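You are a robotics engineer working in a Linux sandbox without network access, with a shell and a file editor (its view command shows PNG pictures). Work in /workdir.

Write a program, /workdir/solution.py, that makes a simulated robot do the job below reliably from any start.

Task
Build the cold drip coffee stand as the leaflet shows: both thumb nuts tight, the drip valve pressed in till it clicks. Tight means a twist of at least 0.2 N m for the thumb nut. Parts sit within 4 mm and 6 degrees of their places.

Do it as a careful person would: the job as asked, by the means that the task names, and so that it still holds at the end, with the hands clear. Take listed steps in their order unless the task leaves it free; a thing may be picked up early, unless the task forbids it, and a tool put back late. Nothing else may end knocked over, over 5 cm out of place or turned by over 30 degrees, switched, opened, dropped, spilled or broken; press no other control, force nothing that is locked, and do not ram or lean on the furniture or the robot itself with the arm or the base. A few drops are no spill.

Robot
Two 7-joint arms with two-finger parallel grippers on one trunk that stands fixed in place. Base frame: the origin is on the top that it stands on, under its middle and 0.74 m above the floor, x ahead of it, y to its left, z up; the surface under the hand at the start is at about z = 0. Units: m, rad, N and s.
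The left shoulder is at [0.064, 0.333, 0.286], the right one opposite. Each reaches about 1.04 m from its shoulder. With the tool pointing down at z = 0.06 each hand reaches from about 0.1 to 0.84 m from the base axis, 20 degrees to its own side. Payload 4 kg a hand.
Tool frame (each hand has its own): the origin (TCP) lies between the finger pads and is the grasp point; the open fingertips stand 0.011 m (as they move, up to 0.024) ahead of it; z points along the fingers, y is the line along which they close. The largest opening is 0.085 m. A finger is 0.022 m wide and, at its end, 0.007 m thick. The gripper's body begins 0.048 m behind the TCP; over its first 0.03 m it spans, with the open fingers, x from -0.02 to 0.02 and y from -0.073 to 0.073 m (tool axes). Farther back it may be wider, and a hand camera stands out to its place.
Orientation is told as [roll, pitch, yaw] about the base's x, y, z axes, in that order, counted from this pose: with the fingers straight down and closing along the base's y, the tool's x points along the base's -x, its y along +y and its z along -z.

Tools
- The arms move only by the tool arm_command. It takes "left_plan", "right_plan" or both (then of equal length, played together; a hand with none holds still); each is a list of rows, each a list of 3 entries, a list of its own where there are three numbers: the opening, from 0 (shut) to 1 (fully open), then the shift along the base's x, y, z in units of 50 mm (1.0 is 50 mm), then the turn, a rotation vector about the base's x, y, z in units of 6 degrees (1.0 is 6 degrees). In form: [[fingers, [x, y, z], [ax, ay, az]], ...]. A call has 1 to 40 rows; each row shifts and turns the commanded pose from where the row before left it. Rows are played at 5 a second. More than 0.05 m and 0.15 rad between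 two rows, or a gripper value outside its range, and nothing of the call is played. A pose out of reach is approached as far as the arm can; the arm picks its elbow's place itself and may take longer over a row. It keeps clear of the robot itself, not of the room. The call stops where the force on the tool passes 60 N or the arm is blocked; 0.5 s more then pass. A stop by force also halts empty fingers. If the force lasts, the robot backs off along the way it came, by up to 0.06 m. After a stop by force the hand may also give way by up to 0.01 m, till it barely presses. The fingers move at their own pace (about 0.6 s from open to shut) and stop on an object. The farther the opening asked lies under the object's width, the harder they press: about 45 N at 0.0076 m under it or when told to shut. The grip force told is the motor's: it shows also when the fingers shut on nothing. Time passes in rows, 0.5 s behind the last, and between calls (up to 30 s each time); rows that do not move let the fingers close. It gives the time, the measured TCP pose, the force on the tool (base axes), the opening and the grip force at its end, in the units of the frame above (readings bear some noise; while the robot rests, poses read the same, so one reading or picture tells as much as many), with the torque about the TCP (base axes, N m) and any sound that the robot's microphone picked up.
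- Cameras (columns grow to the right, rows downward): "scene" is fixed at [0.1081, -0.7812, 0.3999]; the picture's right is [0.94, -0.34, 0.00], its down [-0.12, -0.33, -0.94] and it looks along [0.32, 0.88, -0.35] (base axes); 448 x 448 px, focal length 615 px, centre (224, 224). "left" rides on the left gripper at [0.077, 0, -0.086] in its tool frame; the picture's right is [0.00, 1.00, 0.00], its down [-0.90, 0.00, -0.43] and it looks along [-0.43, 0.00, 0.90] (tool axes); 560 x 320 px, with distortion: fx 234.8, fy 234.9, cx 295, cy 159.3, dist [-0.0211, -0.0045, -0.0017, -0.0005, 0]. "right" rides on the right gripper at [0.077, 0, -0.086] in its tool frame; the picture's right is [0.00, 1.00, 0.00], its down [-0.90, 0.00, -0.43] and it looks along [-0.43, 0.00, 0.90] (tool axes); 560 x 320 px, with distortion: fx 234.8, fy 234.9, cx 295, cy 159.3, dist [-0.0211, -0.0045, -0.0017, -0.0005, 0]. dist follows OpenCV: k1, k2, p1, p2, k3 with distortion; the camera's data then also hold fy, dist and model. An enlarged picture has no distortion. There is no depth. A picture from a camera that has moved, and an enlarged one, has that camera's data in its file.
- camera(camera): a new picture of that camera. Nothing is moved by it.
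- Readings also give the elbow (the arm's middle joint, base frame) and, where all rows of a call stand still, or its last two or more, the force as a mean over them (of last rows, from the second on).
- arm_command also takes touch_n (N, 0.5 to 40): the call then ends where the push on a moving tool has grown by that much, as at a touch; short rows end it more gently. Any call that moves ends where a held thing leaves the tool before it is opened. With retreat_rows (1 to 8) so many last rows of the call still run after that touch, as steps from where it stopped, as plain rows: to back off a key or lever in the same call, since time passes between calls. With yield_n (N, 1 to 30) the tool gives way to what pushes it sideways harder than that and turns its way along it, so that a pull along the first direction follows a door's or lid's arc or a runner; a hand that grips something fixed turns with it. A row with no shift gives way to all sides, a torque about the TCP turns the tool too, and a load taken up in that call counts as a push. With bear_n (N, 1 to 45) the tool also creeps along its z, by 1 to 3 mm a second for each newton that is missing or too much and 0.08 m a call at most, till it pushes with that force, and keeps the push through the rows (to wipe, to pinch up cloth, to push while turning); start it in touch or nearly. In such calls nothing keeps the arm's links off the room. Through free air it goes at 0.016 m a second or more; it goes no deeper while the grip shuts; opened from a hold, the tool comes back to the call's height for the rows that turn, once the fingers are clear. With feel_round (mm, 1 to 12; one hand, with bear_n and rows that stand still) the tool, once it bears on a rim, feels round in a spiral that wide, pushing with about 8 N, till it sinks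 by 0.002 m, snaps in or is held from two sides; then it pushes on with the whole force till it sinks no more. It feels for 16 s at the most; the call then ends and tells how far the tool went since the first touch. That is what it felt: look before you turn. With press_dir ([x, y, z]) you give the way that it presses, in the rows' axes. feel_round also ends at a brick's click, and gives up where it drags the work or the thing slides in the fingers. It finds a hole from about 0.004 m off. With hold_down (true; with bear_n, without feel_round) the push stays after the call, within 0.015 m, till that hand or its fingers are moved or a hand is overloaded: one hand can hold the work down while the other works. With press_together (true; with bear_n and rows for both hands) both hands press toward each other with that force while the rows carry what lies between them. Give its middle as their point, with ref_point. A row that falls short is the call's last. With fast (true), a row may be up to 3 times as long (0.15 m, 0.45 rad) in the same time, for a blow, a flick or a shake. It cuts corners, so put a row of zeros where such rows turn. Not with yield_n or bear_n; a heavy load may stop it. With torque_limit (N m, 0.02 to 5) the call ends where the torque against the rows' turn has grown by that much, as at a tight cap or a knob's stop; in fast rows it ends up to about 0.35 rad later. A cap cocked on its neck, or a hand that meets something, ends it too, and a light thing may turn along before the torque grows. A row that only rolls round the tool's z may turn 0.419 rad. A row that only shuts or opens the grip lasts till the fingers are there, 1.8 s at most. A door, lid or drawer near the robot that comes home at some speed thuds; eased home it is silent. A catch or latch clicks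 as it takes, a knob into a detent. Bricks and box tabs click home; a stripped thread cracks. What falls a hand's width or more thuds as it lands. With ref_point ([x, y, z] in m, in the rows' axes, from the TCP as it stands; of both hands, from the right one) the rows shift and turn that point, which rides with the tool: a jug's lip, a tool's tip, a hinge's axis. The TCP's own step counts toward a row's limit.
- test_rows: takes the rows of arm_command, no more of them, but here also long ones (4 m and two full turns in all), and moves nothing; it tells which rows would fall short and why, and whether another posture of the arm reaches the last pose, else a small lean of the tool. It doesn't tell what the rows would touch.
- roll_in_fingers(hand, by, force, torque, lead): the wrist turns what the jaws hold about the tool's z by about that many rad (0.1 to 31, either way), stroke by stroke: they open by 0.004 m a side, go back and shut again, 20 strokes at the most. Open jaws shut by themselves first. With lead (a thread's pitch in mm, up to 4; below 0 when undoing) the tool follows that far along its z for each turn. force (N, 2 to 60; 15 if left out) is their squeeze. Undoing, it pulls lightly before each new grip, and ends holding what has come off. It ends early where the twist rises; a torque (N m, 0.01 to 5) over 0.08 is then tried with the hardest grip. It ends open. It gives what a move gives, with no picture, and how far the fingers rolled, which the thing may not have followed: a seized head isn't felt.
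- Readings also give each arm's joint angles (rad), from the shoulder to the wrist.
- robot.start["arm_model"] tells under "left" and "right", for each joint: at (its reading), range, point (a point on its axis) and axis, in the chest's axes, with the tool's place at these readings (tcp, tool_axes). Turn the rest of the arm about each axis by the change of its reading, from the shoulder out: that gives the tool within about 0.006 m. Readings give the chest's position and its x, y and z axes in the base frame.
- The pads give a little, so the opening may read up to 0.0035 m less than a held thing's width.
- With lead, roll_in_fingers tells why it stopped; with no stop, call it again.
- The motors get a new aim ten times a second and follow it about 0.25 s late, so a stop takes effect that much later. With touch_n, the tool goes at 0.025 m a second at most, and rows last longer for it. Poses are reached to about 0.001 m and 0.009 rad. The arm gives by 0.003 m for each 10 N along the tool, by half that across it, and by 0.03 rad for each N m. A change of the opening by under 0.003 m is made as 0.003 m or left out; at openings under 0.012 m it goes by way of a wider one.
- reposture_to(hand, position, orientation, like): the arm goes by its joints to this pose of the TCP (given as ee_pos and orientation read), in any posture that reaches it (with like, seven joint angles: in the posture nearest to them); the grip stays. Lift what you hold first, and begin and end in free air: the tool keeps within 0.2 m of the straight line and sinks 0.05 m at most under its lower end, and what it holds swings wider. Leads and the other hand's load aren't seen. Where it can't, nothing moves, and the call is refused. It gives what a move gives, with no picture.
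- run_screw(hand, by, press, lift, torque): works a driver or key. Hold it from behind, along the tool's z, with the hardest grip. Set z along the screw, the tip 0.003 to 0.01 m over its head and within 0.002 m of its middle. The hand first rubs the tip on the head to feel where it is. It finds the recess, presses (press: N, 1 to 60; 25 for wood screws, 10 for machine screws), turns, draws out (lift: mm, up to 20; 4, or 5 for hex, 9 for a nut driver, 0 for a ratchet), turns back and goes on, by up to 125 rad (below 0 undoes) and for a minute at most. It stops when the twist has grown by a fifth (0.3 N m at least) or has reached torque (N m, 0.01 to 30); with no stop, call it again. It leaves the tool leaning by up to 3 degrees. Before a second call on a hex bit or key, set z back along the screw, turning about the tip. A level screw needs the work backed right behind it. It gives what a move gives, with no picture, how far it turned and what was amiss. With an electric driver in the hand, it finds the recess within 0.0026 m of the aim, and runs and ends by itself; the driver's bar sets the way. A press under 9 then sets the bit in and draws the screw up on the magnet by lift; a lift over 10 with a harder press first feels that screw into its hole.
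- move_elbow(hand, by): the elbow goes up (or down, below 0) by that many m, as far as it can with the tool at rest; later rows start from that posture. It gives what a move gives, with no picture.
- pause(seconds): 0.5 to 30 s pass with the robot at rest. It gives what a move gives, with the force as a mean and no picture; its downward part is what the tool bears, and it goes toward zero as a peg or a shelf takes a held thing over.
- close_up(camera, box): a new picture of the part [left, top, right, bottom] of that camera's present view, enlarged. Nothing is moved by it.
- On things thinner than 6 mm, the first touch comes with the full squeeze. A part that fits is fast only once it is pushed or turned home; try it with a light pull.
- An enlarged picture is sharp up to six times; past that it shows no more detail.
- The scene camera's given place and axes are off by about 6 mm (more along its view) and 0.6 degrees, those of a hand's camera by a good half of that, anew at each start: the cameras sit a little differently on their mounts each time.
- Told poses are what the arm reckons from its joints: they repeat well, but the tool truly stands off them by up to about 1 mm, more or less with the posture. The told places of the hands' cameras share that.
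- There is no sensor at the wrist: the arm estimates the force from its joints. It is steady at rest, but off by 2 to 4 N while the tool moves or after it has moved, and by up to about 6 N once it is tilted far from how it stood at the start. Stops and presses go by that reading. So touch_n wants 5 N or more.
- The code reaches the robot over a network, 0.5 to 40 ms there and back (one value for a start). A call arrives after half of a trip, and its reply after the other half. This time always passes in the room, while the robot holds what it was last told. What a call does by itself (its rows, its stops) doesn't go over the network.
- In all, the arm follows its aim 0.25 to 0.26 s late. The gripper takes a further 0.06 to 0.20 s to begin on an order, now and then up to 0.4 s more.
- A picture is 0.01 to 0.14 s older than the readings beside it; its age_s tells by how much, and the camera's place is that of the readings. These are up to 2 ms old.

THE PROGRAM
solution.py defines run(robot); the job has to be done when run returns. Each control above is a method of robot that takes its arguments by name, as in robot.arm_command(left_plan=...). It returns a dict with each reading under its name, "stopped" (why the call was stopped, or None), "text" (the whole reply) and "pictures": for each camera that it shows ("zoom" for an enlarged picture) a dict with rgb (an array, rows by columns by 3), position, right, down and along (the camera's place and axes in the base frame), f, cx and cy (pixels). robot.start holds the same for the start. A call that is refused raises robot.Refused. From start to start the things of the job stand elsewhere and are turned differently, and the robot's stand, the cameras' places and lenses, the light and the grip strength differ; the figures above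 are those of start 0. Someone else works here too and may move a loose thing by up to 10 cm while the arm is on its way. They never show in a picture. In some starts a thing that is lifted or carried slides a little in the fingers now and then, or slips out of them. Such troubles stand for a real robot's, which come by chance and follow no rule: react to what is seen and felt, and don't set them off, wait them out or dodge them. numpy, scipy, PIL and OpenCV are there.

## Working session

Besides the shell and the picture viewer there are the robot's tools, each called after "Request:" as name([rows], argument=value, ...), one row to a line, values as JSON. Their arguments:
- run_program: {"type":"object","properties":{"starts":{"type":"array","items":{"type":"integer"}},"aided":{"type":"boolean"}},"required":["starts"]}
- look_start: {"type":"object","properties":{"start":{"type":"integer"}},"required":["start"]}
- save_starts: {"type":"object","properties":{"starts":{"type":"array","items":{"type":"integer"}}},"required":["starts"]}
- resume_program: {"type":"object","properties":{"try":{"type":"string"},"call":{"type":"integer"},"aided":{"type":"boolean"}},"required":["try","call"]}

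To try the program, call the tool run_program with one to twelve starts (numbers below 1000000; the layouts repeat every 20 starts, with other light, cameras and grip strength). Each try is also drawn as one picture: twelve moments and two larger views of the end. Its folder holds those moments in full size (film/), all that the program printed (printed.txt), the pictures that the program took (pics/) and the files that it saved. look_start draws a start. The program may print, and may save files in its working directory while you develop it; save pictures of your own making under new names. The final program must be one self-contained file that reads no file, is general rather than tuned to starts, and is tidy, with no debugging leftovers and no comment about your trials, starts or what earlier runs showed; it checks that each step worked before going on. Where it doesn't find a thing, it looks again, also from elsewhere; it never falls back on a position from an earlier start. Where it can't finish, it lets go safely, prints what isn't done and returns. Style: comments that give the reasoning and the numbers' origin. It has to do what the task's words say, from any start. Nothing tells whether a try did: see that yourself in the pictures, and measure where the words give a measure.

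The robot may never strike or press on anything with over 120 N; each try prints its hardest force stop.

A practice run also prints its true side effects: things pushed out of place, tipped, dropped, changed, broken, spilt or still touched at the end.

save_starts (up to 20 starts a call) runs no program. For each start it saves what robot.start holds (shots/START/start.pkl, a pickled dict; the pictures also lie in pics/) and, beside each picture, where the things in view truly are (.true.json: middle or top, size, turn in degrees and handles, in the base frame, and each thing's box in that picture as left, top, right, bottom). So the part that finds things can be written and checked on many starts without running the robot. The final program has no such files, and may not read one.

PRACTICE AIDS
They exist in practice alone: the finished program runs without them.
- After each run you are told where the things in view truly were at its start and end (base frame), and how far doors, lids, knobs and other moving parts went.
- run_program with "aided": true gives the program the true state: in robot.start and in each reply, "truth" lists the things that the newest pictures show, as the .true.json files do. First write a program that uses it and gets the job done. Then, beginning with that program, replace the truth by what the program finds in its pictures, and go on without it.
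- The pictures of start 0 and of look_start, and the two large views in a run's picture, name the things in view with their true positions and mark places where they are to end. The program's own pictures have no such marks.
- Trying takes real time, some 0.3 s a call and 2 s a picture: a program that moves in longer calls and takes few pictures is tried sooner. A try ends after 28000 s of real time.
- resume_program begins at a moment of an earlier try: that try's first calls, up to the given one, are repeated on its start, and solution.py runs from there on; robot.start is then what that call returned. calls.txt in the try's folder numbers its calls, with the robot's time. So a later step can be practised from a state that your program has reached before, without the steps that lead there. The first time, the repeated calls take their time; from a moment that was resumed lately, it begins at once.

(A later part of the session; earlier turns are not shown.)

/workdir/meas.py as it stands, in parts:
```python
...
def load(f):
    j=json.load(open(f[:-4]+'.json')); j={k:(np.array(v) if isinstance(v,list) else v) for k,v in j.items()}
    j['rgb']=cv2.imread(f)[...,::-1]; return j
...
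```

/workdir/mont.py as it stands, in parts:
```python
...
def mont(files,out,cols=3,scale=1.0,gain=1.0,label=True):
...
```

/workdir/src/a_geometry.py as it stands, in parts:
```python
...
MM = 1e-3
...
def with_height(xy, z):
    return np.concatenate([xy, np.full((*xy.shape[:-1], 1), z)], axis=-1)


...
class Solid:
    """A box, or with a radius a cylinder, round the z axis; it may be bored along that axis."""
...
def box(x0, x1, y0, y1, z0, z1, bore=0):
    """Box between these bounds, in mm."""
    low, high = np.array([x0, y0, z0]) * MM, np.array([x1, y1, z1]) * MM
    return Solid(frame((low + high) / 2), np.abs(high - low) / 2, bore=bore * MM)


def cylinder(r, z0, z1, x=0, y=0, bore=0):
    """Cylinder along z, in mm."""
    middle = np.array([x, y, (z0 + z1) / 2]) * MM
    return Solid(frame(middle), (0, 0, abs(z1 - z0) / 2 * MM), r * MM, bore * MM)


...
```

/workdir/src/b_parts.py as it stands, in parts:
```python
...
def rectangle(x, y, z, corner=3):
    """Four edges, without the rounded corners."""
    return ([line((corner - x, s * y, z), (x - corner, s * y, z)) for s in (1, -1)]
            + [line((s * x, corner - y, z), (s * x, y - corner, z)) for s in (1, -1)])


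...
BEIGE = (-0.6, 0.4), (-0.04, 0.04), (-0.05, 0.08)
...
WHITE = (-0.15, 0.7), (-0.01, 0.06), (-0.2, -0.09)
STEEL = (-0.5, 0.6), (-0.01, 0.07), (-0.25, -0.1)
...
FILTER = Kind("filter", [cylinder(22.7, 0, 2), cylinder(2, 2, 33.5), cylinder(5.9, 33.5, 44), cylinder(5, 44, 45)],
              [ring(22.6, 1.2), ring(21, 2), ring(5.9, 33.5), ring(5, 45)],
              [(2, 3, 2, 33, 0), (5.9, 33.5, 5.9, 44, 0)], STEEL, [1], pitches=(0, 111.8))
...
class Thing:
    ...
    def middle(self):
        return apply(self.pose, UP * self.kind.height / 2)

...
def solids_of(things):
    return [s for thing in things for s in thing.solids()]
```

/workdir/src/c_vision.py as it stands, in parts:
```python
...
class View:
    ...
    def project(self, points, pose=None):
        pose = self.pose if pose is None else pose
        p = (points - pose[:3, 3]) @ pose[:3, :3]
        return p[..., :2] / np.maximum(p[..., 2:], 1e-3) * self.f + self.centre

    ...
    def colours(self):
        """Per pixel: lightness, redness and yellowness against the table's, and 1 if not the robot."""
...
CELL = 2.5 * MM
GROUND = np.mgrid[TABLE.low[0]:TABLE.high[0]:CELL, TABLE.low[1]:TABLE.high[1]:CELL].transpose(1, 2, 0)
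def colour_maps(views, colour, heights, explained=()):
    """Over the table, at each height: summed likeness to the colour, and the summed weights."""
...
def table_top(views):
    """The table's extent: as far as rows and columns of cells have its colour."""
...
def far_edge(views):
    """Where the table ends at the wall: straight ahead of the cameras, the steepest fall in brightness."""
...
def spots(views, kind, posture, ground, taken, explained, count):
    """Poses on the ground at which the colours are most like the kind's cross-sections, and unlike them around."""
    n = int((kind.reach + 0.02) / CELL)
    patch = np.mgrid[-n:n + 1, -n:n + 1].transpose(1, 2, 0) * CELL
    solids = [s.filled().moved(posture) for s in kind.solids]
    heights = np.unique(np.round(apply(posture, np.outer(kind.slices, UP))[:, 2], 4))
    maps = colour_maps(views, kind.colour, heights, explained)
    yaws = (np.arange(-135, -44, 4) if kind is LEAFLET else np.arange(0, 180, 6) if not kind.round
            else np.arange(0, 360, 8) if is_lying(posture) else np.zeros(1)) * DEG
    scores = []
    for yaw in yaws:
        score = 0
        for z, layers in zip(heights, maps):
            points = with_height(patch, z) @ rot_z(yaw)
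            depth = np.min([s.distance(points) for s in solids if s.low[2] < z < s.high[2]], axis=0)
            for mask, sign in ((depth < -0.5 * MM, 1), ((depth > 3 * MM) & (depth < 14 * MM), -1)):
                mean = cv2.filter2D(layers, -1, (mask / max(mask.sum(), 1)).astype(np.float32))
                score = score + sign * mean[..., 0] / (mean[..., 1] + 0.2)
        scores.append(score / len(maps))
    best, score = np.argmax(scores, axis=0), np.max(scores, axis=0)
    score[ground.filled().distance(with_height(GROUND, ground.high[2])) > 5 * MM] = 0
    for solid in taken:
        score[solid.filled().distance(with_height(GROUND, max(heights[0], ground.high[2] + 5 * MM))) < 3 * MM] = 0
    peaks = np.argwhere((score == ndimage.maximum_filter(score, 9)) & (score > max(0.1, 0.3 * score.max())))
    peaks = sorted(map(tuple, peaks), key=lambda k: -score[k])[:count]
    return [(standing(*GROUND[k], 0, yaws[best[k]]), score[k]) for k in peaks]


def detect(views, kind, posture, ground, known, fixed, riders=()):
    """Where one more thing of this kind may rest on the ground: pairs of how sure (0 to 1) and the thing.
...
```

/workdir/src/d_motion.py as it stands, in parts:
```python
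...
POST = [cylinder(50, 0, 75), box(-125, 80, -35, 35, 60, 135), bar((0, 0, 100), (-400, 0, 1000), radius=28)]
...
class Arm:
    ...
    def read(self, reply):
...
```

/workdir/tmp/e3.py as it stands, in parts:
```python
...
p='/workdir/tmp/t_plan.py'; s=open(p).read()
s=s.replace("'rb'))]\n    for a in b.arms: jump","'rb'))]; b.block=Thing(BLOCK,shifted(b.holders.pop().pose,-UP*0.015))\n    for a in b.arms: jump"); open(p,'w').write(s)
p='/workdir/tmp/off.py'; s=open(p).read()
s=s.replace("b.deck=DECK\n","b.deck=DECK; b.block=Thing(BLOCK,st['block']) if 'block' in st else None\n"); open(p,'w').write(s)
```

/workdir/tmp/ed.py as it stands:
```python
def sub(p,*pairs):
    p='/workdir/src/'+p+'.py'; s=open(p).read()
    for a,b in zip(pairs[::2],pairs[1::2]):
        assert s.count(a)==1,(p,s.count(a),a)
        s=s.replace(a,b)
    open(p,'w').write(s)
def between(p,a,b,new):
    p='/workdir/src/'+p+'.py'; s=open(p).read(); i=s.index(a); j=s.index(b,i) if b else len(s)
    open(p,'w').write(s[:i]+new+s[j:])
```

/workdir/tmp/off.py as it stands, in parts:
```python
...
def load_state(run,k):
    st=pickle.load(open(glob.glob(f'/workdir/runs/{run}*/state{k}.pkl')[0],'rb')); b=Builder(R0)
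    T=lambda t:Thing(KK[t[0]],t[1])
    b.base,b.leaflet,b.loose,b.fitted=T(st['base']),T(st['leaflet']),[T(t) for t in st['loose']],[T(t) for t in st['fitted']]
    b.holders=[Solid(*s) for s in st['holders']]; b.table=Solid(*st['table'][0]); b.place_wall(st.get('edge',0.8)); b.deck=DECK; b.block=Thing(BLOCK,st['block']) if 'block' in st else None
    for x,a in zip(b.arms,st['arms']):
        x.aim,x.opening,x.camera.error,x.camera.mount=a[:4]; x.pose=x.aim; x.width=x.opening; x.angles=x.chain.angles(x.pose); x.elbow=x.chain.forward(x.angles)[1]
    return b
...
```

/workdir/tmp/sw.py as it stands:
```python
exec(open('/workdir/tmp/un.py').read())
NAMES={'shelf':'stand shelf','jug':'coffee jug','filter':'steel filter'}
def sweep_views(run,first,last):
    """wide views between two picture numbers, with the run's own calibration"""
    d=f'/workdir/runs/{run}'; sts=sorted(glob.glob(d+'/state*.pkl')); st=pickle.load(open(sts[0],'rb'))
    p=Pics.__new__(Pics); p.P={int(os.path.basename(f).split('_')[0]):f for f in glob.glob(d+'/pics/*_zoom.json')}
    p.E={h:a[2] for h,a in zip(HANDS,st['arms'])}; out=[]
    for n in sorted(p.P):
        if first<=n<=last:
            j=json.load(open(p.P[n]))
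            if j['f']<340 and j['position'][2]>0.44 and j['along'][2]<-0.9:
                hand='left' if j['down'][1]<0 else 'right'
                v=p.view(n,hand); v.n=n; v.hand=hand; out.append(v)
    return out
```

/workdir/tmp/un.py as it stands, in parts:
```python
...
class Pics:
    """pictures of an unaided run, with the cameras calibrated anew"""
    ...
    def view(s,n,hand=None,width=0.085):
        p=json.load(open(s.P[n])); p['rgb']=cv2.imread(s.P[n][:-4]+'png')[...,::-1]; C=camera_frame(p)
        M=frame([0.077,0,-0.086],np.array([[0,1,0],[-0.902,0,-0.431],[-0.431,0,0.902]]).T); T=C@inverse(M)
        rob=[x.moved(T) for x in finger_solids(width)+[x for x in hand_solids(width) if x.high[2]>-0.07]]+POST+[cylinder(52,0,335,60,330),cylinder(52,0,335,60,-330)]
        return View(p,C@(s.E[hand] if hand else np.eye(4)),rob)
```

View /workdir/tmp/m.png

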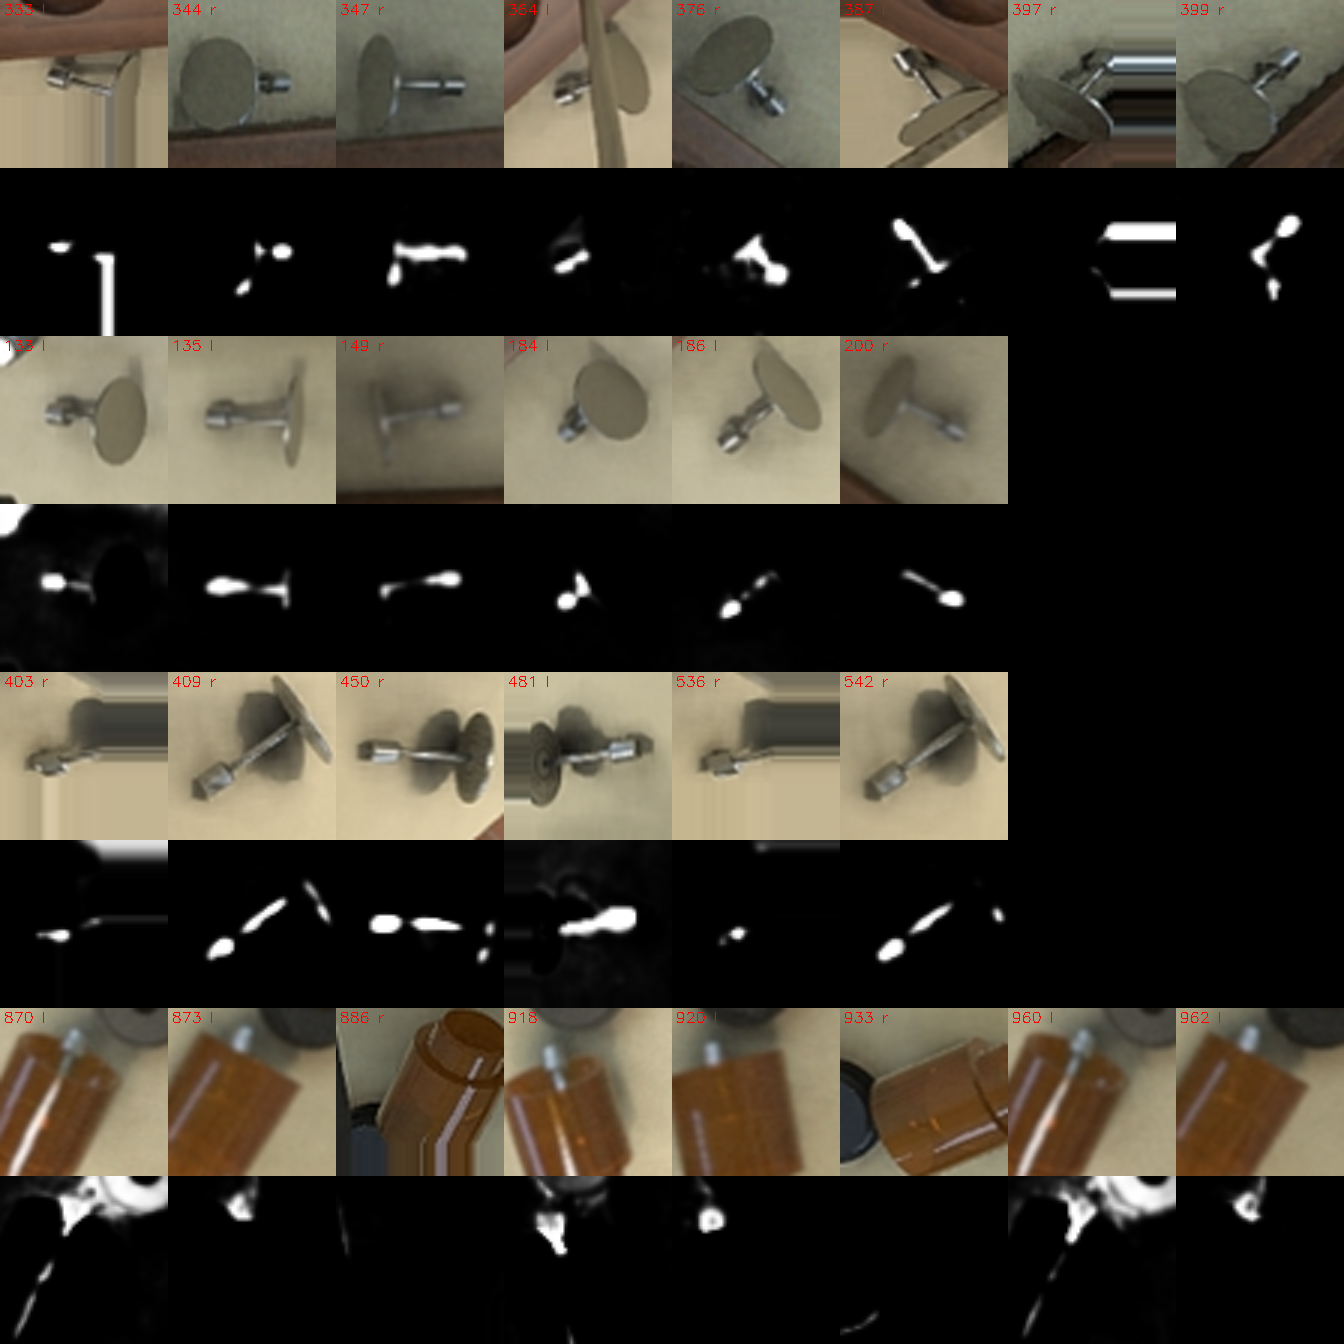

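```bash
cd /workdir && cat > tmp/t_f2.py <<'EOF'
exec(open('/workdir/tmp/sw.py').read())
for run,k,a,b,tgt in (('032_start63',None,300,460,(211,-93,14)),('036_start7',None,90,220,(317,89,16)),('038_start1',5,385,470,(8,-211,14))):
    sts=sorted(glob.glob(f'/workdir/runs/{run}/state*.pkl'),key=lambda f:int(f.split('state')[-1][:-4])); k=int(sts[-1].split('state')[-1][:-4]) if k is None else k
    B=load_state(run+'/..'+'/'+run,k) if 0 else None
    import types
    st=pickle.load(open(f'/workdir/runs/{run}/state{k}.pkl','rb')); T=lambda t:Thing(KK[t[0]],t[1])
    known=[T(st['base']),T(st['leaflet'])]+[T(t) for t in st['fitted']+st['loose'] if t[0]!='filter']
    table=Solid(*st['table'][0]); V=sweep_views(run,a,b); print(run,k,[v.n for v in V])
    fixed=POST+[cylinder(52,0,335,60,330),cylinder(52,0,335,60,-330)]
    for views in (V[:8],V[:16]):
      for sl in ([1],[39],[39,20],[39,28,15]):
        FILTER.slices=np.array(sl)*MM
        f=sorted(detect(views,FILTER,FILTER.postures[1],table,known,fixed),key=lambda p:-p[0])
        print('  ',len(views),sl,[(round(s,2),int(np.linalg.norm(t.middle()/MM-tgt))) for s,t in f[:6]],flush=True)
EOF
python3 tmp/t_f2.py
```

```text
032_start63 102 [325, 327, 330, 333, 338, 340, 344, 347, 356, 358, 362, 364, 368, 370, 373, 376, 383, 385, 387, 390, 395, 397, 399, 403, 405, 409, 411, 416, 419, 421, 423, 429, 431, 434, 436, 440, 442, 445, 448, 455, 457, 460]
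   8 [1] [(np.float64(0.29), 6), (np.float64(0.27), 28), (np.float64(0.16), 774), (np.float64(0.16), 413), (np.float64(0.14), 414), (np.float64(0.13), 785)]
   8 [39] [(np.float64(0.24), 405), (np.float64(0.21), 402), (np.float64(0.21), 420), (np.float64(0.19), 403), (np.float64(0.19), 407), (np.float64(0.19), 421)]
   8 [39, 20] [(np.float64(0.19), 418), (np.float64(0.17), 438), (np.float64(0.17), 431), (np.float64(0.17), 429), (np.float64(0.17), 425), (np.float64(0.17), 438)]
   8 [39, 28, 15] [(np.float64(0.19), 577), (np.float64(0.17), 420), (np.float64(0.17), 544), (np.float64(0.16), 564), (np.float64(0.15), 424), (np.float64(0.15), 413)]
   16 [1] [(np.float64(0.12), 513), (np.float64(0.12), 774), (np.float64(0.12), 933), (np.float64(0.12), 519), (np.float64(0.11), 799), (np.float64(0.11), 799)]
   16 [39] [(np.float64(0.23), 510), (np.float64(0.21), 426), (np.float64(0.21), 399), (np.float64(0.21), 416), (np.float64(0.21), 407), (np.float64(0.2), 402)]
   16 [39, 20] [(np.float64(0.16), 520), (np.float64(0.16), 441), (np.float64(0.16), 515), (np.float64(0.15), 407), (np.float64(0.15), 444), (np.float64(0.15), 416)]
   16 [39, 28, 15] [(np.float64(0.27), 17), (np.float64(0.2), 18), (np.float64(0.19), 541), (np.float64(0.19), 576), (np.float64(0.14), 564), (np.float64(0.11), 407)]
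036_start7 102 [128, 130, 133, 135, 140, 143, 147, 149, 177, 180, 184, 186, 192, 195, 198, 200]
   8 [1] [(np.float64(0.13), 620), (np.float64(0.12), 622), (np.float64(0.12), 332), (np.float64(0.1), 337), (np.float64(0.09), 327), (np.float64(0.09), 326)]
   8 [39] [(np.float64(0.3), 9), (np.float64(0.27), 7), (np.float64(0.24), 12), (np.float64(0.23), 25), (np.float64(0.2), 23), (np.float64(0.2), 10)]
   8 [39, 20] [(np.float64(0.21), 9), (np.float64(0.19), 7), (np.float64(0.16), 12), (np.float64(0.14), 10), (np.float64(0.05), 383), (np.float64(0.03), 393)]
   8 [39, 28, 15] [(np.float64(0.23), 9), (np.float64(0.2), 7), (np.float64(0.18), 12), (np.float64(0.15), 10), (np.float64(0.13), 17), (np.float64(0.12), 22)]
   16 [1] [(np.float64(0.11), 719), (np.float64(0.09), 640), (np.float64(0.09), 629), (np.float64(0.08), 668), (np.float64(0.07), 661), (np.float64(0.07), 695)]
   16 [39] [(np.float64(0.28), 6), (np.float64(0.26), 5), (np.float64(0.22), 13), (np.float64(0.21), 10), (np.float64(0.17), 24), (np.float64(0.14), 12)]
   16 [39, 20] [(np.float64(0.2), 6), (np.float64(0.18), 5), (np.float64(0.16), 25), (np.float64(0.15), 13), (np.float64(0.15), 10), (np.float64(0.1), 17)]
   16 [39, 28, 15] [(np.float64(0.21), 6), (np.float64(0.19), 5), (np.float64(0.17), 13), (np.float64(0.16), 10), (np.float64(0.13), 23), (np.float64(0.13), 17)]
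038_start1 5 [388, 390, 393, 396, 401, 403, 407, 409, 431, 433, 435, 437, 443, 445, 448, 450]
   8 [1] [(np.float64(0.17), 782), (np.float64(0.17), 755), (np.float64(0.15), 907), (np.float64(0.13), 810), (np.float64(0.11), 857), (np.float64(0.1), 851)]
   8 [39] [(np.float64(0.22), 498), (np.float64(0.2), 632), (np.float64(0.18), 705), (np.float64(0.17), 439), (np.float64(0.16), 682), (np.float64(0.15), 470)]
   8 [39, 20] [(np.float64(0.22), 642), (np.float64(0.2), 650), (np.float64(0.18), 746), (np.float64(0.18), 429), (np.float64(0.18), 723), (np.float64(0.17), 452)]
   8 [39, 28, 15] [(np.float64(0.22), 642), (np.float64(0.2), 641), (np.float64(0.19), 649), (np.float64(0.19), 649), (np.float64(0.17), 429), (np.float64(0.16), 451)]
   16 [1] [(np.float64(0.16), 998), (np.float64(0.15), 1019), (np.float64(0.13), 986), (np.float64(0.13), 810), (np.float64(0.11), 525), (np.float64(0.11), 857)]
   16 [39] [(np.float64(0.21), 505), (np.float64(0.2), 632), (np.float64(0.19), 487), (np.float64(0.17), 706), (np.float64(0.16), 682), (np.float64(0.16), 725)]
   16 [39, 20] [(np.float64(0.22), 642), (np.float64(0.2), 650), (np.float64(0.16), 704), (np.float64(0.16), 514), (np.float64(0.15), 530), (np.float64(0.12), 532)]
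   16 [39, 28, 15] [(np.float64(0.22), 642), (np.float64(0.21), 675), (np.float64(0.2), 641), (np.float64(0.2), 615), (np.float64(0.19), 516), (np.float64(0.19), 649)]
```

```bash
cd /workdir && cat > tmp/t_f3.py <<'EOF'
exec(open('/workdir/tmp/sw.py').read())
ims=[]
for run,k,a,b,tgt in (('032_start63',102,300,460,(211,-93,14)),('038_start1',5,385,470,(8,-211,14))):
    st=pickle.load(open(f'/workdir/runs/{run}/state{k}.pkl','rb')); T=lambda t:Thing(KK[t[0]],t[1])
    known=[T(st['base']),T(st['leaflet'])]+[T(t) for t in st['fitted']+st['loose'] if t[0]!='filter']
    table=Solid(*st['table'][0]); V=sweep_views(run,a,b)[:16]
    fixed=POST+[cylinder(52,0,335,60,330),cylinder(52,0,335,60,-330)]
    explained=solids_of(t for t in known if t.kind.colour in (WHITE,STEEL))
    m=colour_maps(V,STEEL,[0.007],explained)[0]; im=np.dstack([m[...,0]/(m[...,1]+0.2)*255]*2+[np.clip(m[...,1]*20,0,100)+m[...,0]/(m[...,1]+0.2)*155]).astype(np.uint8).copy()
    px=lambda p:(int((p[1]-GROUND[0,0,1])/CELL),int((p[0]-GROUND[0,0,0])/CELL))
    cv2.circle(im,px(np.array(tgt)*MM),14,(0,255,0),1)
    FILTER.slices=np.array([39])*MM
    for S,sc in spots(V,FILTER,FILTER.postures[1],table,solids_of(known)+fixed,explained,30): cv2.circle(im,px(S[:2,3]),6,(255,0,0),1); print(run,(S[:2,3]/MM).round(),round(float(sc),2),int(np.linalg.norm(S[:2,3]/MM-tgt[:2])))
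    ims.append(im)
mont(ims,'tmp/m.png',1,1.7)
EOF
python3 tmp/t_f3.py | awk '{printf "%s; ", substr($0,12)} END{print ""}'
```

```text
 [  90. -500.] 0.62 424;  [ 532. -500.] 0.61 518;  [  47. -500.] 0.61 438;  [ 140. -500.] 0.6 413;  [ 190. -502.] 0.59 410;  [ 165. -502.] 0.59 412;  [ 117. -500.] 0.59 417;  [  17. -500.] 0.58 450;  [ 500. -500.] 0.57 499;  [ 568. -500.] 0.57 541;  [ 475. -500.] 0.56 485;  [ 405. -502.] 0.56 453;  [ 682. -505.] 0.55 626;  [ 658. -500.] 0.55 604;  [ 595. -497.] 0.54 557;  [ 640. -497.] 0.54 589;  [ 268. -502.] 0.54 413;  [ 365. -500.] 0.54 435;  [ 455. -500.] 0.53 474;  [ 250. -500.] 0.53 408;  [ 310. -502.] 0.52 421;  [ 610. -500.] 0.52 569;  [208. -82.] 0.5 11;  [ 208. -102.] 0.5 10;  [ 330. -502.] 0.5 426;  [ 52. 730.] 0.5 838;  [ 428. -500.] 0.49 461;  [ 718. -507.] 0.49 654;  [ 27. 738.] 0.42 850;  [ 185. -105.] 0.41 28; [-105.  423.] 0.73 643; [-102.  460.] 0.72 680; [-105.  292.] 0.71 516; [-102.  478.] 0.71 697; [-80. 520.] 0.7 736; [-78. 280.] 0.69 498; [638. 592.] 0.68 1020; [-78. 300.] 0.68 518; [-78. 493.] 0.68 708; [-78. 413.] 0.68 629; [660. 582.] 0.67 1027; [-108.  312.] 0.67 536; [-75. 448.] 0.67 663; [-108.  510.] 0.67 730; [-75. 468.] 0.66 683; [-78. 433.] 0.66 649; [-82. 325.] 0.65 543; [-70. 690.] 0.61 904; [702. 582.] 0.58 1054; [ 17. 385.] 0.58 596; [-95. 680.] 0.57 896; [-92. 405.] 0.56 624; [440. 685.] 0.53 994; [535. 725.] 0.52 1074; [ 47. 395.] 0.52 607; [808. 590.] 0.51 1131; [-68. 670.] 0.51 884; [  27. -210.] 0.5 19; [ 27. 397.] 0.5 608; [  27. -190.] 0.5 28; 
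```

View /workdir/tmp/m.png

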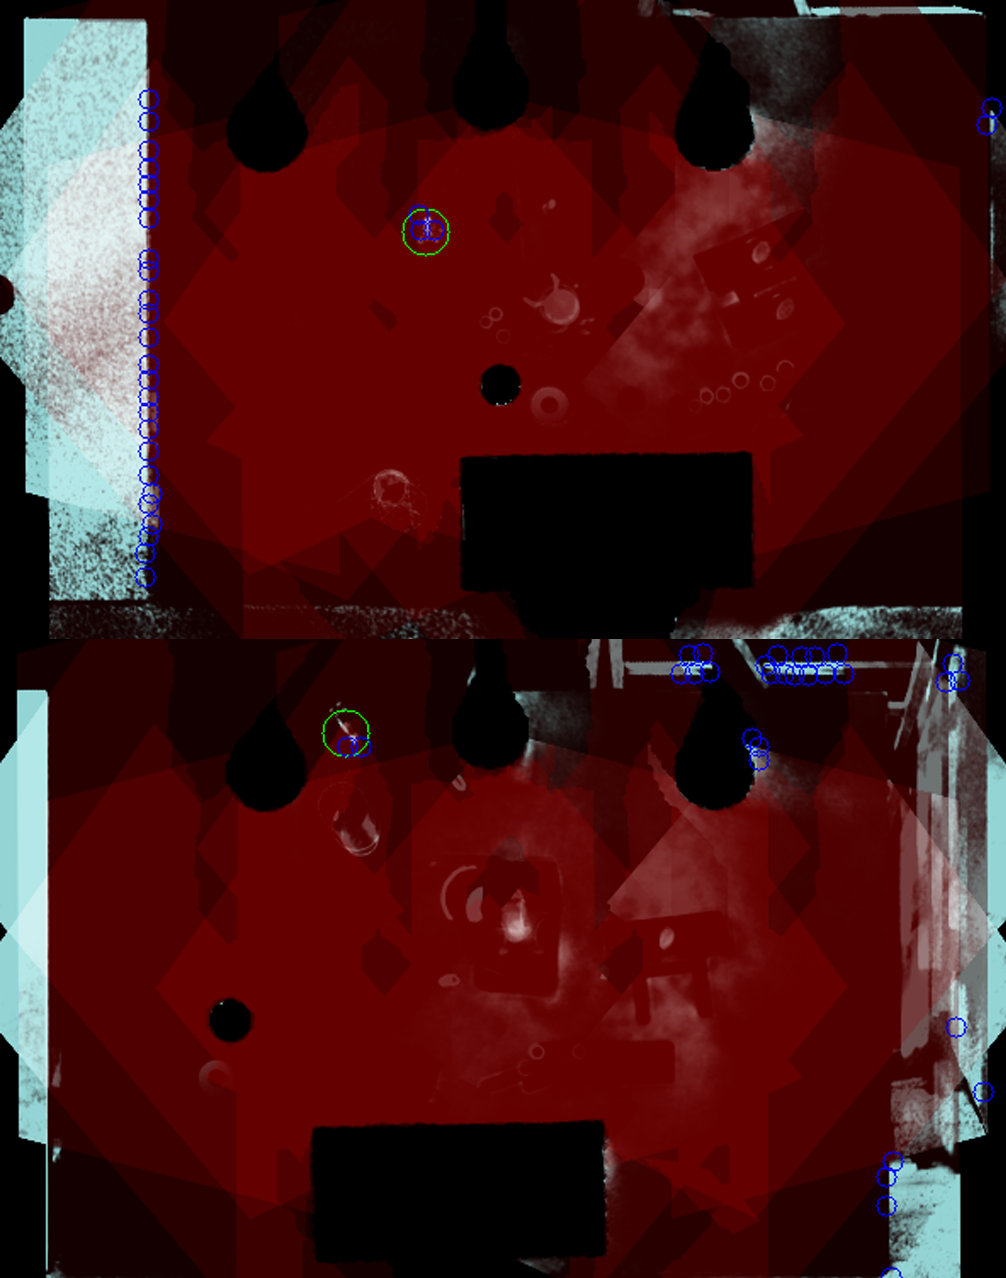

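```bash
cd /workdir && cat > tmp/t_tab.py <<'EOF'
exec(open('/workdir/tmp/sw.py').read())
ims=[]
def table_new(views):
    like, weight = colour_maps(views, BEIGE, [0.0])[0].transpose(2, 0, 1)
    seen = weight > 0.5
    bounds = []
    for axis in (1, 0):
        share = (seen & (like > 0.5 * weight)).sum(axis) / (seen.sum(axis) + 20)
        runs = ndimage.label(share > 0.25)[0]
        bounds.append(np.flatnonzero(runs == np.bincount(runs[runs > 0]).argmax())[[0, -1]])
    (x0, y0), (x1, y1) = GROUND[tuple(bounds)] / MM
    return box(x0, x1, y0, y1, -30, 0)
for run in sorted(os.path.basename(r) for r in glob.glob('/workdir/runs/038_*')+glob.glob('/workdir/runs/035_*')):
    V=sweep_views(run,0,60)[:8]
    like,weight=colour_maps(V,BEIGE,[0.0])[0].transpose(2,0,1)
    rgb=sum(cv2.remap(v.rgb*v.colours[1][...,None],v.project(with_height(GROUND,0.)).astype(np.float32),None,cv2.INTER_LINEAR) for v in V)/(weight[...,None]+1e-3)
    im=np.ascontiguousarray(np.clip(rgb[...,::-1],0,255).astype(np.uint8))
    px=lambda p:(int((p[1]-GROUND[0,0,1])/CELL),int((p[0]-GROUND[0,0,0])/CELL))
    for t,c in ((table_top(V),(0,0,255)),(table_new(V),(0,255,0))): cv2.rectangle(im,px(t.low),px(t.high),c,2)
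    print(run,len(V),(np.r_[t.low[:2],t.high[:2]]/MM).round()); ims.append(im)
mont(ims[:24],'tmp/m.png',4,0.55)
EOF
python3 tmp/t_tab.py
```

```text
Traceback (most recent call last):
  File "/workdir/tmp/t_tab.py", line 19, in <module>
    for t,c in ((table_top(V),(0,0,255)),(table_new(V),(0,255,0))): cv2.rectangle(im,px(t.low),px(t.high),c,2)
                 ~~~~~~~~~^^^
  File "<string>", line 831, in table_top
IndexError: index 0 is out of bounds for axis 0 with size 0
```

```bash
cd /workdir && ls -d runs/035* runs/034* | tr '\n' ' '; sed -i "s|+glob.glob('/workdir/runs/035_\*'))|+glob.glob('/workdir/runs/034_*'))|; s|    like,weight=colour_maps(V,BEIGE|    if len(V)<6: continue\n    like,weight=colour_maps(V,BEIGE|" tmp/t_tab.py; python3 tmp/t_tab.py
```

```text
runs/034_start105 runs/034_start125 runs/034_start80 runs/034_start81 runs/034_start82 runs/034_start83 runs/034_start84 runs/034_start86 runs/034_start87 runs/034_start88 runs/034_start92 runs/034_start96 runs/035_start92 034_start105 8 [-130.    8.  702.  637.]
034_start125 8 [-130. -585.  705.  635.]
034_start80 8 [ -60. -482.  805.  735.]
034_start81 8 [ -57. -630.  805.  590.]
034_start82 8 [-113. -632.  755.  588.]
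034_start83 8 [-110. -482.  755.  738.]
034_start84 8 [ -60. -582.  805.  637.]
034_start86 8 [-110. -532.  752.  688.]
034_start87 8 [ -57. -482.  805.  738.]
034_start88 8 [ -62. -582.  805.  637.]
034_start92 8 [-130. -485.  705.  735.]
034_start96 8 [ -60. -680.  805.  538.]
038_start0 8 [ -62. -482.  805.  733.]
038_start1 8 [ -60. -632.  805.  588.]
038_start10 8 [ -57. -532.  808.  688.]
038_start13 8 [ -60. -532.  805.  688.]
038_start15 8 [ -60. -580.  805.  640.]
038_start16 8 [ -60. -683.  805.  540.]
038_start2 8 [-113. -630.  755.  588.]
038_start3 8 [-113. -482.  755.  735.]
038_start4 8 [ -60. -582.  805.  637.]
038_start6 8 [-113. -550.  755.  688.]
038_start7 8 [ -60. -485.  805.  735.]
038_start9 8 [ -60. -582.  805.  637.]
```

View /workdir/tmp/m.png

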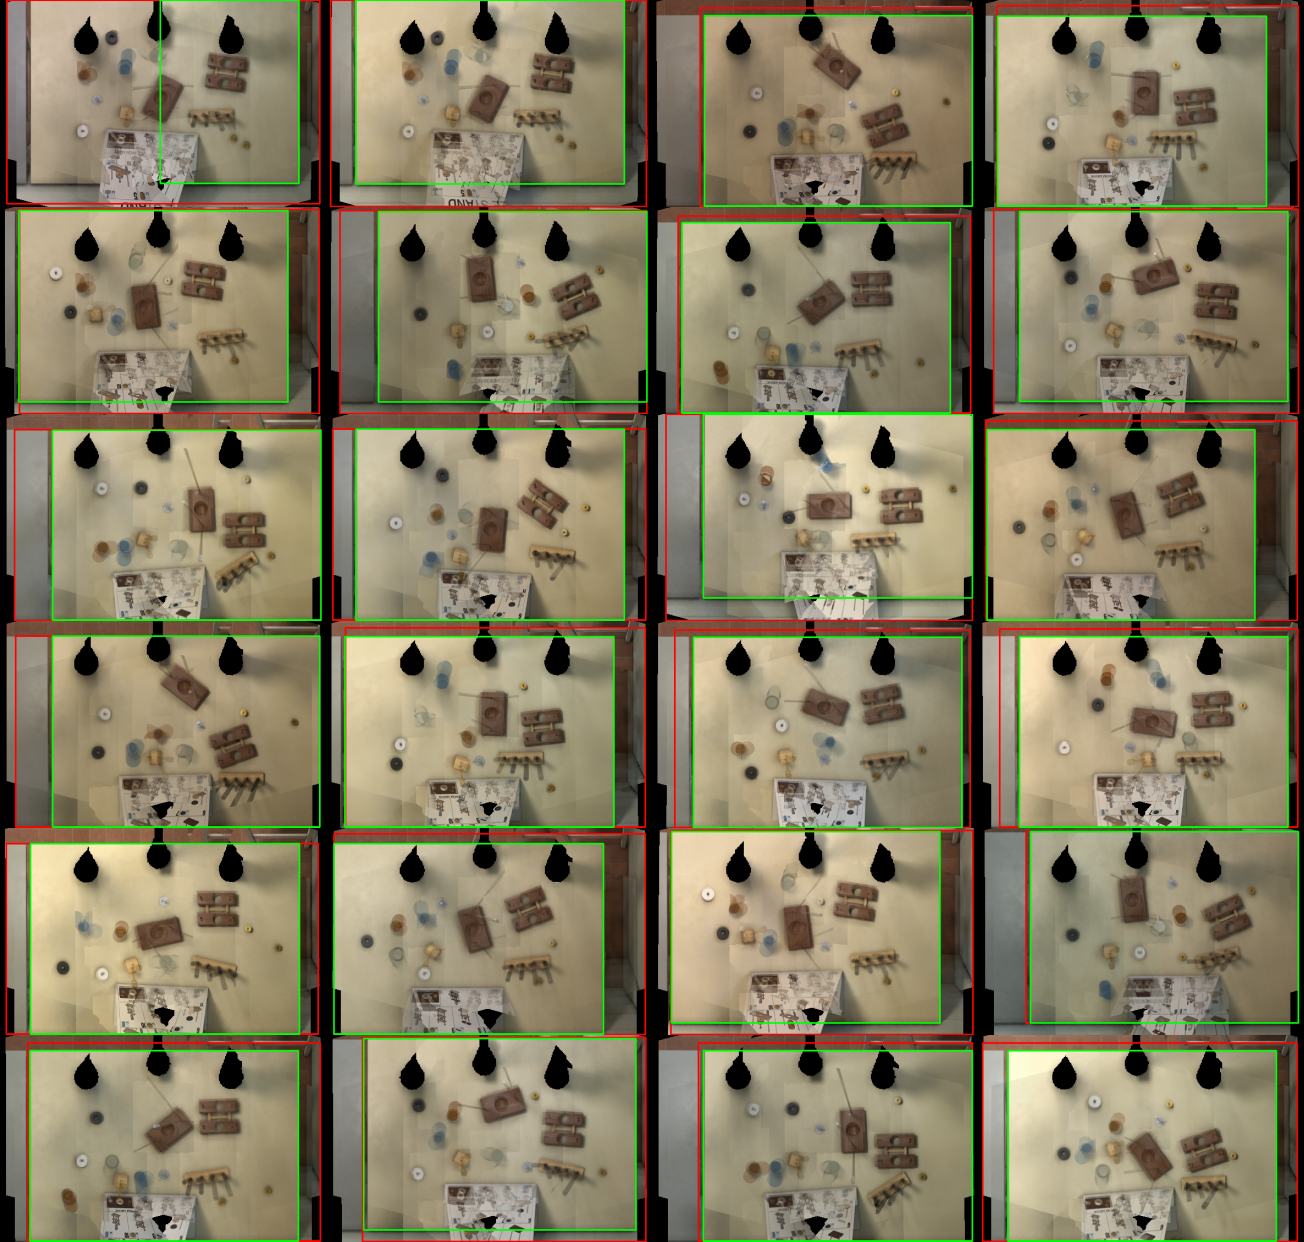

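```bash
cd /workdir && cat > tmp/e2.py <<'EOF'
exec(open('/workdir/tmp/ed.py').read())
between('c_vision','def table_top(views):','def far_edge(views):','''def table_top(views):
    """The table's extent: from the middle outward, as far as a quarter of each row of cells has its colour."""
    like, weight = colour_maps(views, BEIGE, [0.0])[0].transpose(2, 0, 1)
    seen, bounds = weight > 0.5, []
    for axis in (1, 0):
        gain = (seen & (like > 0.5 * weight)).sum(axis) / (seen.sum(axis) + 20) - 0.25
        middle = len(gain) // 2
        bounds.append([middle - gain[middle::-1].cumsum().argmax(), middle + gain[middle:].cumsum().argmax()])
    (x0, y0), (x1, y1) = GROUND[tuple(bounds)] / MM
    return box(x0, x1, y0, y1, -30, 0)


''')
EOF
python3 tmp/e2.py; cat > tmp/t_tab.py <<'EOF'
exec(open('/workdir/tmp/sw.py').read())
for d in sorted(glob.glob('/workdir/runs/03[0-8]_*')+glob.glob('/workdir/runs/02[5-9]_*')):
    p=Pics.__new__(Pics); p.P={int(os.path.basename(f).split('_')[0]):f for f in glob.glob(d+'/pics/*_zoom.json')}; V=[]
    for n in sorted(p.P)[:12]:
        j=json.load(open(p.P[n]))
        if n<60 and j['f']<340 and j['position'][2]>0.44 and j['along'][2]<-0.9 and len(V)<8: V.append(p.view(n))
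    if len(V)<7: continue
    t=table_top(V); s=(2*t.half[:2]/MM).round()
    print(os.path.basename(d)[4:].replace('start',''),s.astype(int).tolist(),end='; ' if abs(s[0]-860)<25 and abs(s[1]-1220)<15 else ' <<<<\n',flush=True)
EOF
timeout 570 python3 tmp/t_tab.py
```

```text
0 [875, 1225]; 0 [875, 1225]; 40 [865, 1215]; 41 [867, 1368] <<<<
42 [918, 1228] <<<<
43 [870, 1218]; 44 [862, 1317] <<<<
45 [938, 1238] <<<<
46 [920, 1243] <<<<
47 [865, 1218]; 48 [865, 1218]; 49 [867, 1225]; 50 [868, 1245] <<<<
51 [918, 1218] <<<<
52 [938, 1218] <<<<
53 [867, 1238] <<<<
54 [922, 1237] <<<<
55 [880, 1320] <<<<
56 [870, 1420] <<<<
57 [912, 1332] <<<<
58 [868, 1218]; 59 [865, 1228]; 60 [875, 1223]; 61 [870, 1372] <<<<
62 [922, 1223] <<<<
63 [925, 1223] <<<<
64 [865, 1220]; 65 [938, 1300] <<<<
66 [915, 1285] <<<<
67 [862, 1218]; 68 [867, 1230]; 77 [920, 1332] <<<<
69 [862, 1220]; 70 [875, 1228]; 71 [922, 1218] <<<<
72 [938, 1220] <<<<
73 [870, 1218]; 74 [918, 1240] <<<<
75 [867, 1218]; 76 [868, 1412] <<<<
78 [872, 1312] <<<<
79 [875, 1215]; 85 [938, 1338] <<<<
97 [870, 1342] <<<<
105 [918, 1430] <<<<
125 [938, 1328] <<<<
80 [865, 1218]; 81 [870, 1378] <<<<
82 [920, 1223] <<<<
83 [922, 1220] <<<<
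84 [870, 1220]; 86 [915, 1222] <<<<
87 [868, 1385] <<<<
88 [870, 1332] <<<<
92 [938, 1220] <<<<
96 [877, 1420] <<<<
0 [875, 1225]; 1 [862, 1223]; 2 [920, 1230] <<<<
3 [868, 1223]; 4 [870, 1222]; 6 [920, 1242] <<<<
7 [877, 1228]; 8 [862, 1330] <<<<
140 [867, 1218]; 141 [868, 1365] <<<<
142 [918, 1220] <<<<
143 [875, 1218]; 144 [875, 1225]; 145 [938, 1247] <<<<
146 [918, 1380] <<<<
147 [870, 1220]; 148 [867, 1288] <<<<
149 [865, 1228]; 150 [867, 1288] <<<<
151 [870, 1220]; 0 [875, 1225]; 1 [862, 1223]; 10 [868, 1225]; 13 [865, 1237] <<<<
15 [865, 1222]; 16 [868, 1422] <<<<
2 [920, 1230] <<<<
3 [868, 1220]; 4 [868, 1222]; 6 [920, 1242] <<<<
7 [877, 1225]; 9 [867, 1240] <<<<
```

```bash
cd /workdir && cat > tmp/e2.py <<'EOF'
exec(open('/workdir/tmp/ed.py').read())
between('c_vision','def table_top(views):','def far_edge(views):','''def table_top(views):
    """The table's extent: outward from what the robot and the kit need, while rows of cells still have its colour."""
    like, weight = colour_maps(views, BEIGE, [0.0])[0].transpose(2, 0, 1)
    seen, bounds = weight > 0.5, []
    for axis, places, (low, high) in ((1, GROUND[:, 0, 0], (0, 0.68)), (0, GROUND[0, :, 1], (-0.45, 0.5))):
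        ends = (seen & (like > 0.5 * weight)).sum(axis) < 0.25 * (seen.sum(axis) + 20)
        bounds += [places[ends & (places < low)].max(initial=places[0]),
                   places[ends & (places > high)].min(initial=places[-1])]
    return box(*np.array(bounds) / MM, -30, 0)


''')
EOF
python3 tmp/e2.py; sed -i "s/abs(s\[0\]-860)<25 and abs(s\[1\]-1220)<15/min(abs(s[0]-868),abs(s[0]-835))<12 and abs(s[1]-1222)<15/" tmp/t_tab.py; timeout 570 python3 tmp/t_tab.py
```

```text
0 [877, 1230]; 0 [877, 1230]; 40 [867, 1220]; 41 [870, 1225]; 42 [875, 1232]; 43 [875, 1222]; 44 [867, 1220]; 45 [842, 1222]; 46 [878, 1248] <<<<
47 [870, 1222]; 48 [870, 1222]; 49 [870, 1230]; 50 [872, 1232]; 51 [872, 1223]; 52 [838, 1223]; 53 [872, 1228]; 54 [878, 1228]; 55 [882, 1228] <<<<
56 [875, 1228]; 57 [872, 1225]; 58 [872, 1222]; 59 [867, 1233]; 60 [877, 1228]; 61 [872, 1230]; 62 [875, 1228]; 63 [880, 1228] <<<<
64 [870, 1225]; 65 [838, 1232]; 66 [868, 1238] <<<<
67 [868, 1223]; 68 [870, 1235]; 77 [880, 1223] <<<<
69 [865, 1225]; 70 [877, 1233]; 71 [875, 1223]; 72 [835, 1225]; 73 [875, 1223]; 74 [875, 1228]; 75 [870, 1222]; 76 [872, 1220]; 78 [875, 1223]; 79 [877, 1220]; 85 [838, 1230]; 97 [875, 1235]; 105 [842, 1240] <<<<
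125 [840, 1222]; 80 [867, 1222]; 81 [872, 1235]; 82 [878, 1228]; 83 [925, 1225] <<<<
84 [872, 1225]; 86 [870, 1228]; 87 [872, 1220]; 88 [875, 1228]; 92 [840, 1225]; 96 [880, 1233] <<<<
0 [877, 1230]; 1 [868, 1228]; 2 [878, 1235]; 3 [872, 1228]; 4 [872, 1228]; 6 [872, 1248] <<<<
7 [880, 1232] <<<<
8 [867, 1220]; 140 [870, 1222]; 141 [872, 1225]; 142 [875, 1225]; 143 [880, 1223] <<<<
144 [877, 1230]; 145 [845, 1240] <<<<
146 [868, 1233]; 147 [872, 1225]; 148 [870, 1220]; 149 [870, 1215]; 150 [870, 1228]; 151 [875, 1225]; 0 [877, 1230]; 1 [868, 1228]; 10 [872, 1230]; 13 [870, 1225]; 15 [867, 1228]; 16 [872, 1238] <<<<
2 [878, 1235]; 3 [872, 1225]; 4 [872, 1228]; 6 [872, 1250] <<<<
7 [880, 1230] <<<<
9 [870, 1228]; 
```

```bash
cd /workdir && cat > tmp/e3.py <<'EOF'
exec(open('/workdir/tmp/ed.py').read())
sub('c_vision','''    maps = colour_maps(views, kind.colour, heights, explained)
    yaws''','''    maps = colour_maps(views, kind.colour, heights, explained)
    if ground.high[2] < 1 * MM:     # what shows beyond the table's rim may have any colour
        maps[:, (np.abs(GROUND - ground.pose[:2, 3]) > ground.half[:2] - 15 * MM).any(2)] = 0
    yaws''')
EOF
python3 tmp/e3.py; sed -i "s/print(run,k,\[v.n for v in V\])/table=table_top(sweep_views(run,0,60)[:8]); print(run,k,table.low,table.high)/; s/(round(s,2),/(round(float(s),2),/" tmp/t_f2.py; python3 tmp/t_f2.py
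```

```text
032_start63 102 [-0.113 -0.487 -0.03 ] [0.758 0.738 0.   ]
   8 [1] [(0.29, 6), (0.27, 28), (0.26, 11), (0.17, 744), (0.17, 20), (0.15, 690)]
   8 [39] [(0.28, 15), (0.27, 3), (0.26, 15), (0.25, 17), (0.19, 13), (0.13, 402)]
   8 [39, 20] [(0.21, 10), (0.21, 30), (0.18, 17), (0.16, 17), (0.13, 467), (0.13, 474)]
   8 [39, 28, 15] [(0.24, 15), (0.22, 17), (0.22, 3), (0.21, 15), (0.18, 28), (0.16, 31)]
   16 [1] [(0.29, 10), (0.27, 26), (0.24, 10), (0.18, 676), (0.16, 267), (0.16, 244)]
   16 [39] [(0.32, 16), (0.29, 16), (0.27, 14), (0.25, 496), (0.25, 17), (0.24, 24)]
   16 [39, 20] [(0.33, 1), (0.22, 16), (0.21, 14), (0.2, 26), (0.18, 13), (0.17, 24)]
   16 [39, 28, 15] [(0.27, 17), (0.23, 16), (0.2, 18), (0.19, 7), (0.19, 28), (0.16, 496)]
036_start7 102 [-0.062 -0.487 -0.03 ] [0.807 0.738 0.   ]
   8 [1] [(0.19, 10), (0.18, 244), (0.15, 247), (0.12, 332), (0.12, 12), (0.1, 337)]
   8 [39] [(0.3, 9), (0.27, 7), (0.24, 12), (0.23, 25), (0.2, 23), (0.2, 10)]
   8 [39, 20] [(0.21, 9), (0.19, 7), (0.16, 12), (0.16, 24), (0.14, 23), (0.14, 10)]
   8 [39, 28, 15] [(0.23, 9), (0.2, 7), (0.18, 12), (0.15, 10), (0.13, 17), (0.12, 22)]
   16 [1] [(0.19, 11), (0.15, 24), (0.11, 10), (0.09, 21), (0.08, 407), (0.05, 401)]
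   16 [39] [(0.28, 6), (0.26, 5), (0.23, 25), (0.22, 13), (0.21, 10), (0.17, 24)]
   16 [39, 20] [(0.2, 6), (0.18, 5), (0.16, 25), (0.15, 13), (0.15, 10), (0.12, 24)]
   16 [39, 28, 15] [(0.21, 6), (0.19, 5), (0.17, 13), (0.16, 10), (0.13, 23), (0.13, 17)]
038_start1 5 [-0.062 -0.635 -0.03 ] [0.807 0.59  0.   ]
   8 [1] [(0.3, 5), (0.23, 20), (0.19, 6), (0.18, 21), (0.15, 27), (0.13, 618)]
   8 [39] [(0.35, 1), (0.24, 3), (0.23, 22), (0.19, 13), (0.18, 29), (0.18, 10)]
   8 [39, 20] [(0.32, 1), (0.19, 4), (0.17, 248), (0.16, 22), (0.14, 583), (0.14, 13)]
   8 [39, 28, 15] [(0.32, 1), (0.23, 8), (0.19, 22), (0.16, 13), (0.15, 29), (0.14, 10)]
   16 [1] [(0.22, 13), (0.21, 11), (0.21, 15), (0.2, 7), (0.19, 10), (0.17, 8)]
   16 [39] [(0.27, 21), (0.24, 9), (0.24, 4), (0.24, 25), (0.24, 3), (0.2, 9)]
   16 [39, 20] [(0.37, 1), (0.3, 8), (0.17, 14), (0.16, 13), (0.16, 253), (0.16, 248)]
   16 [39, 28, 15] [(0.38, 1), (0.31, 8), (0.21, 21), (0.19, 29), (0.19, 9), (0.17, 13)]
```

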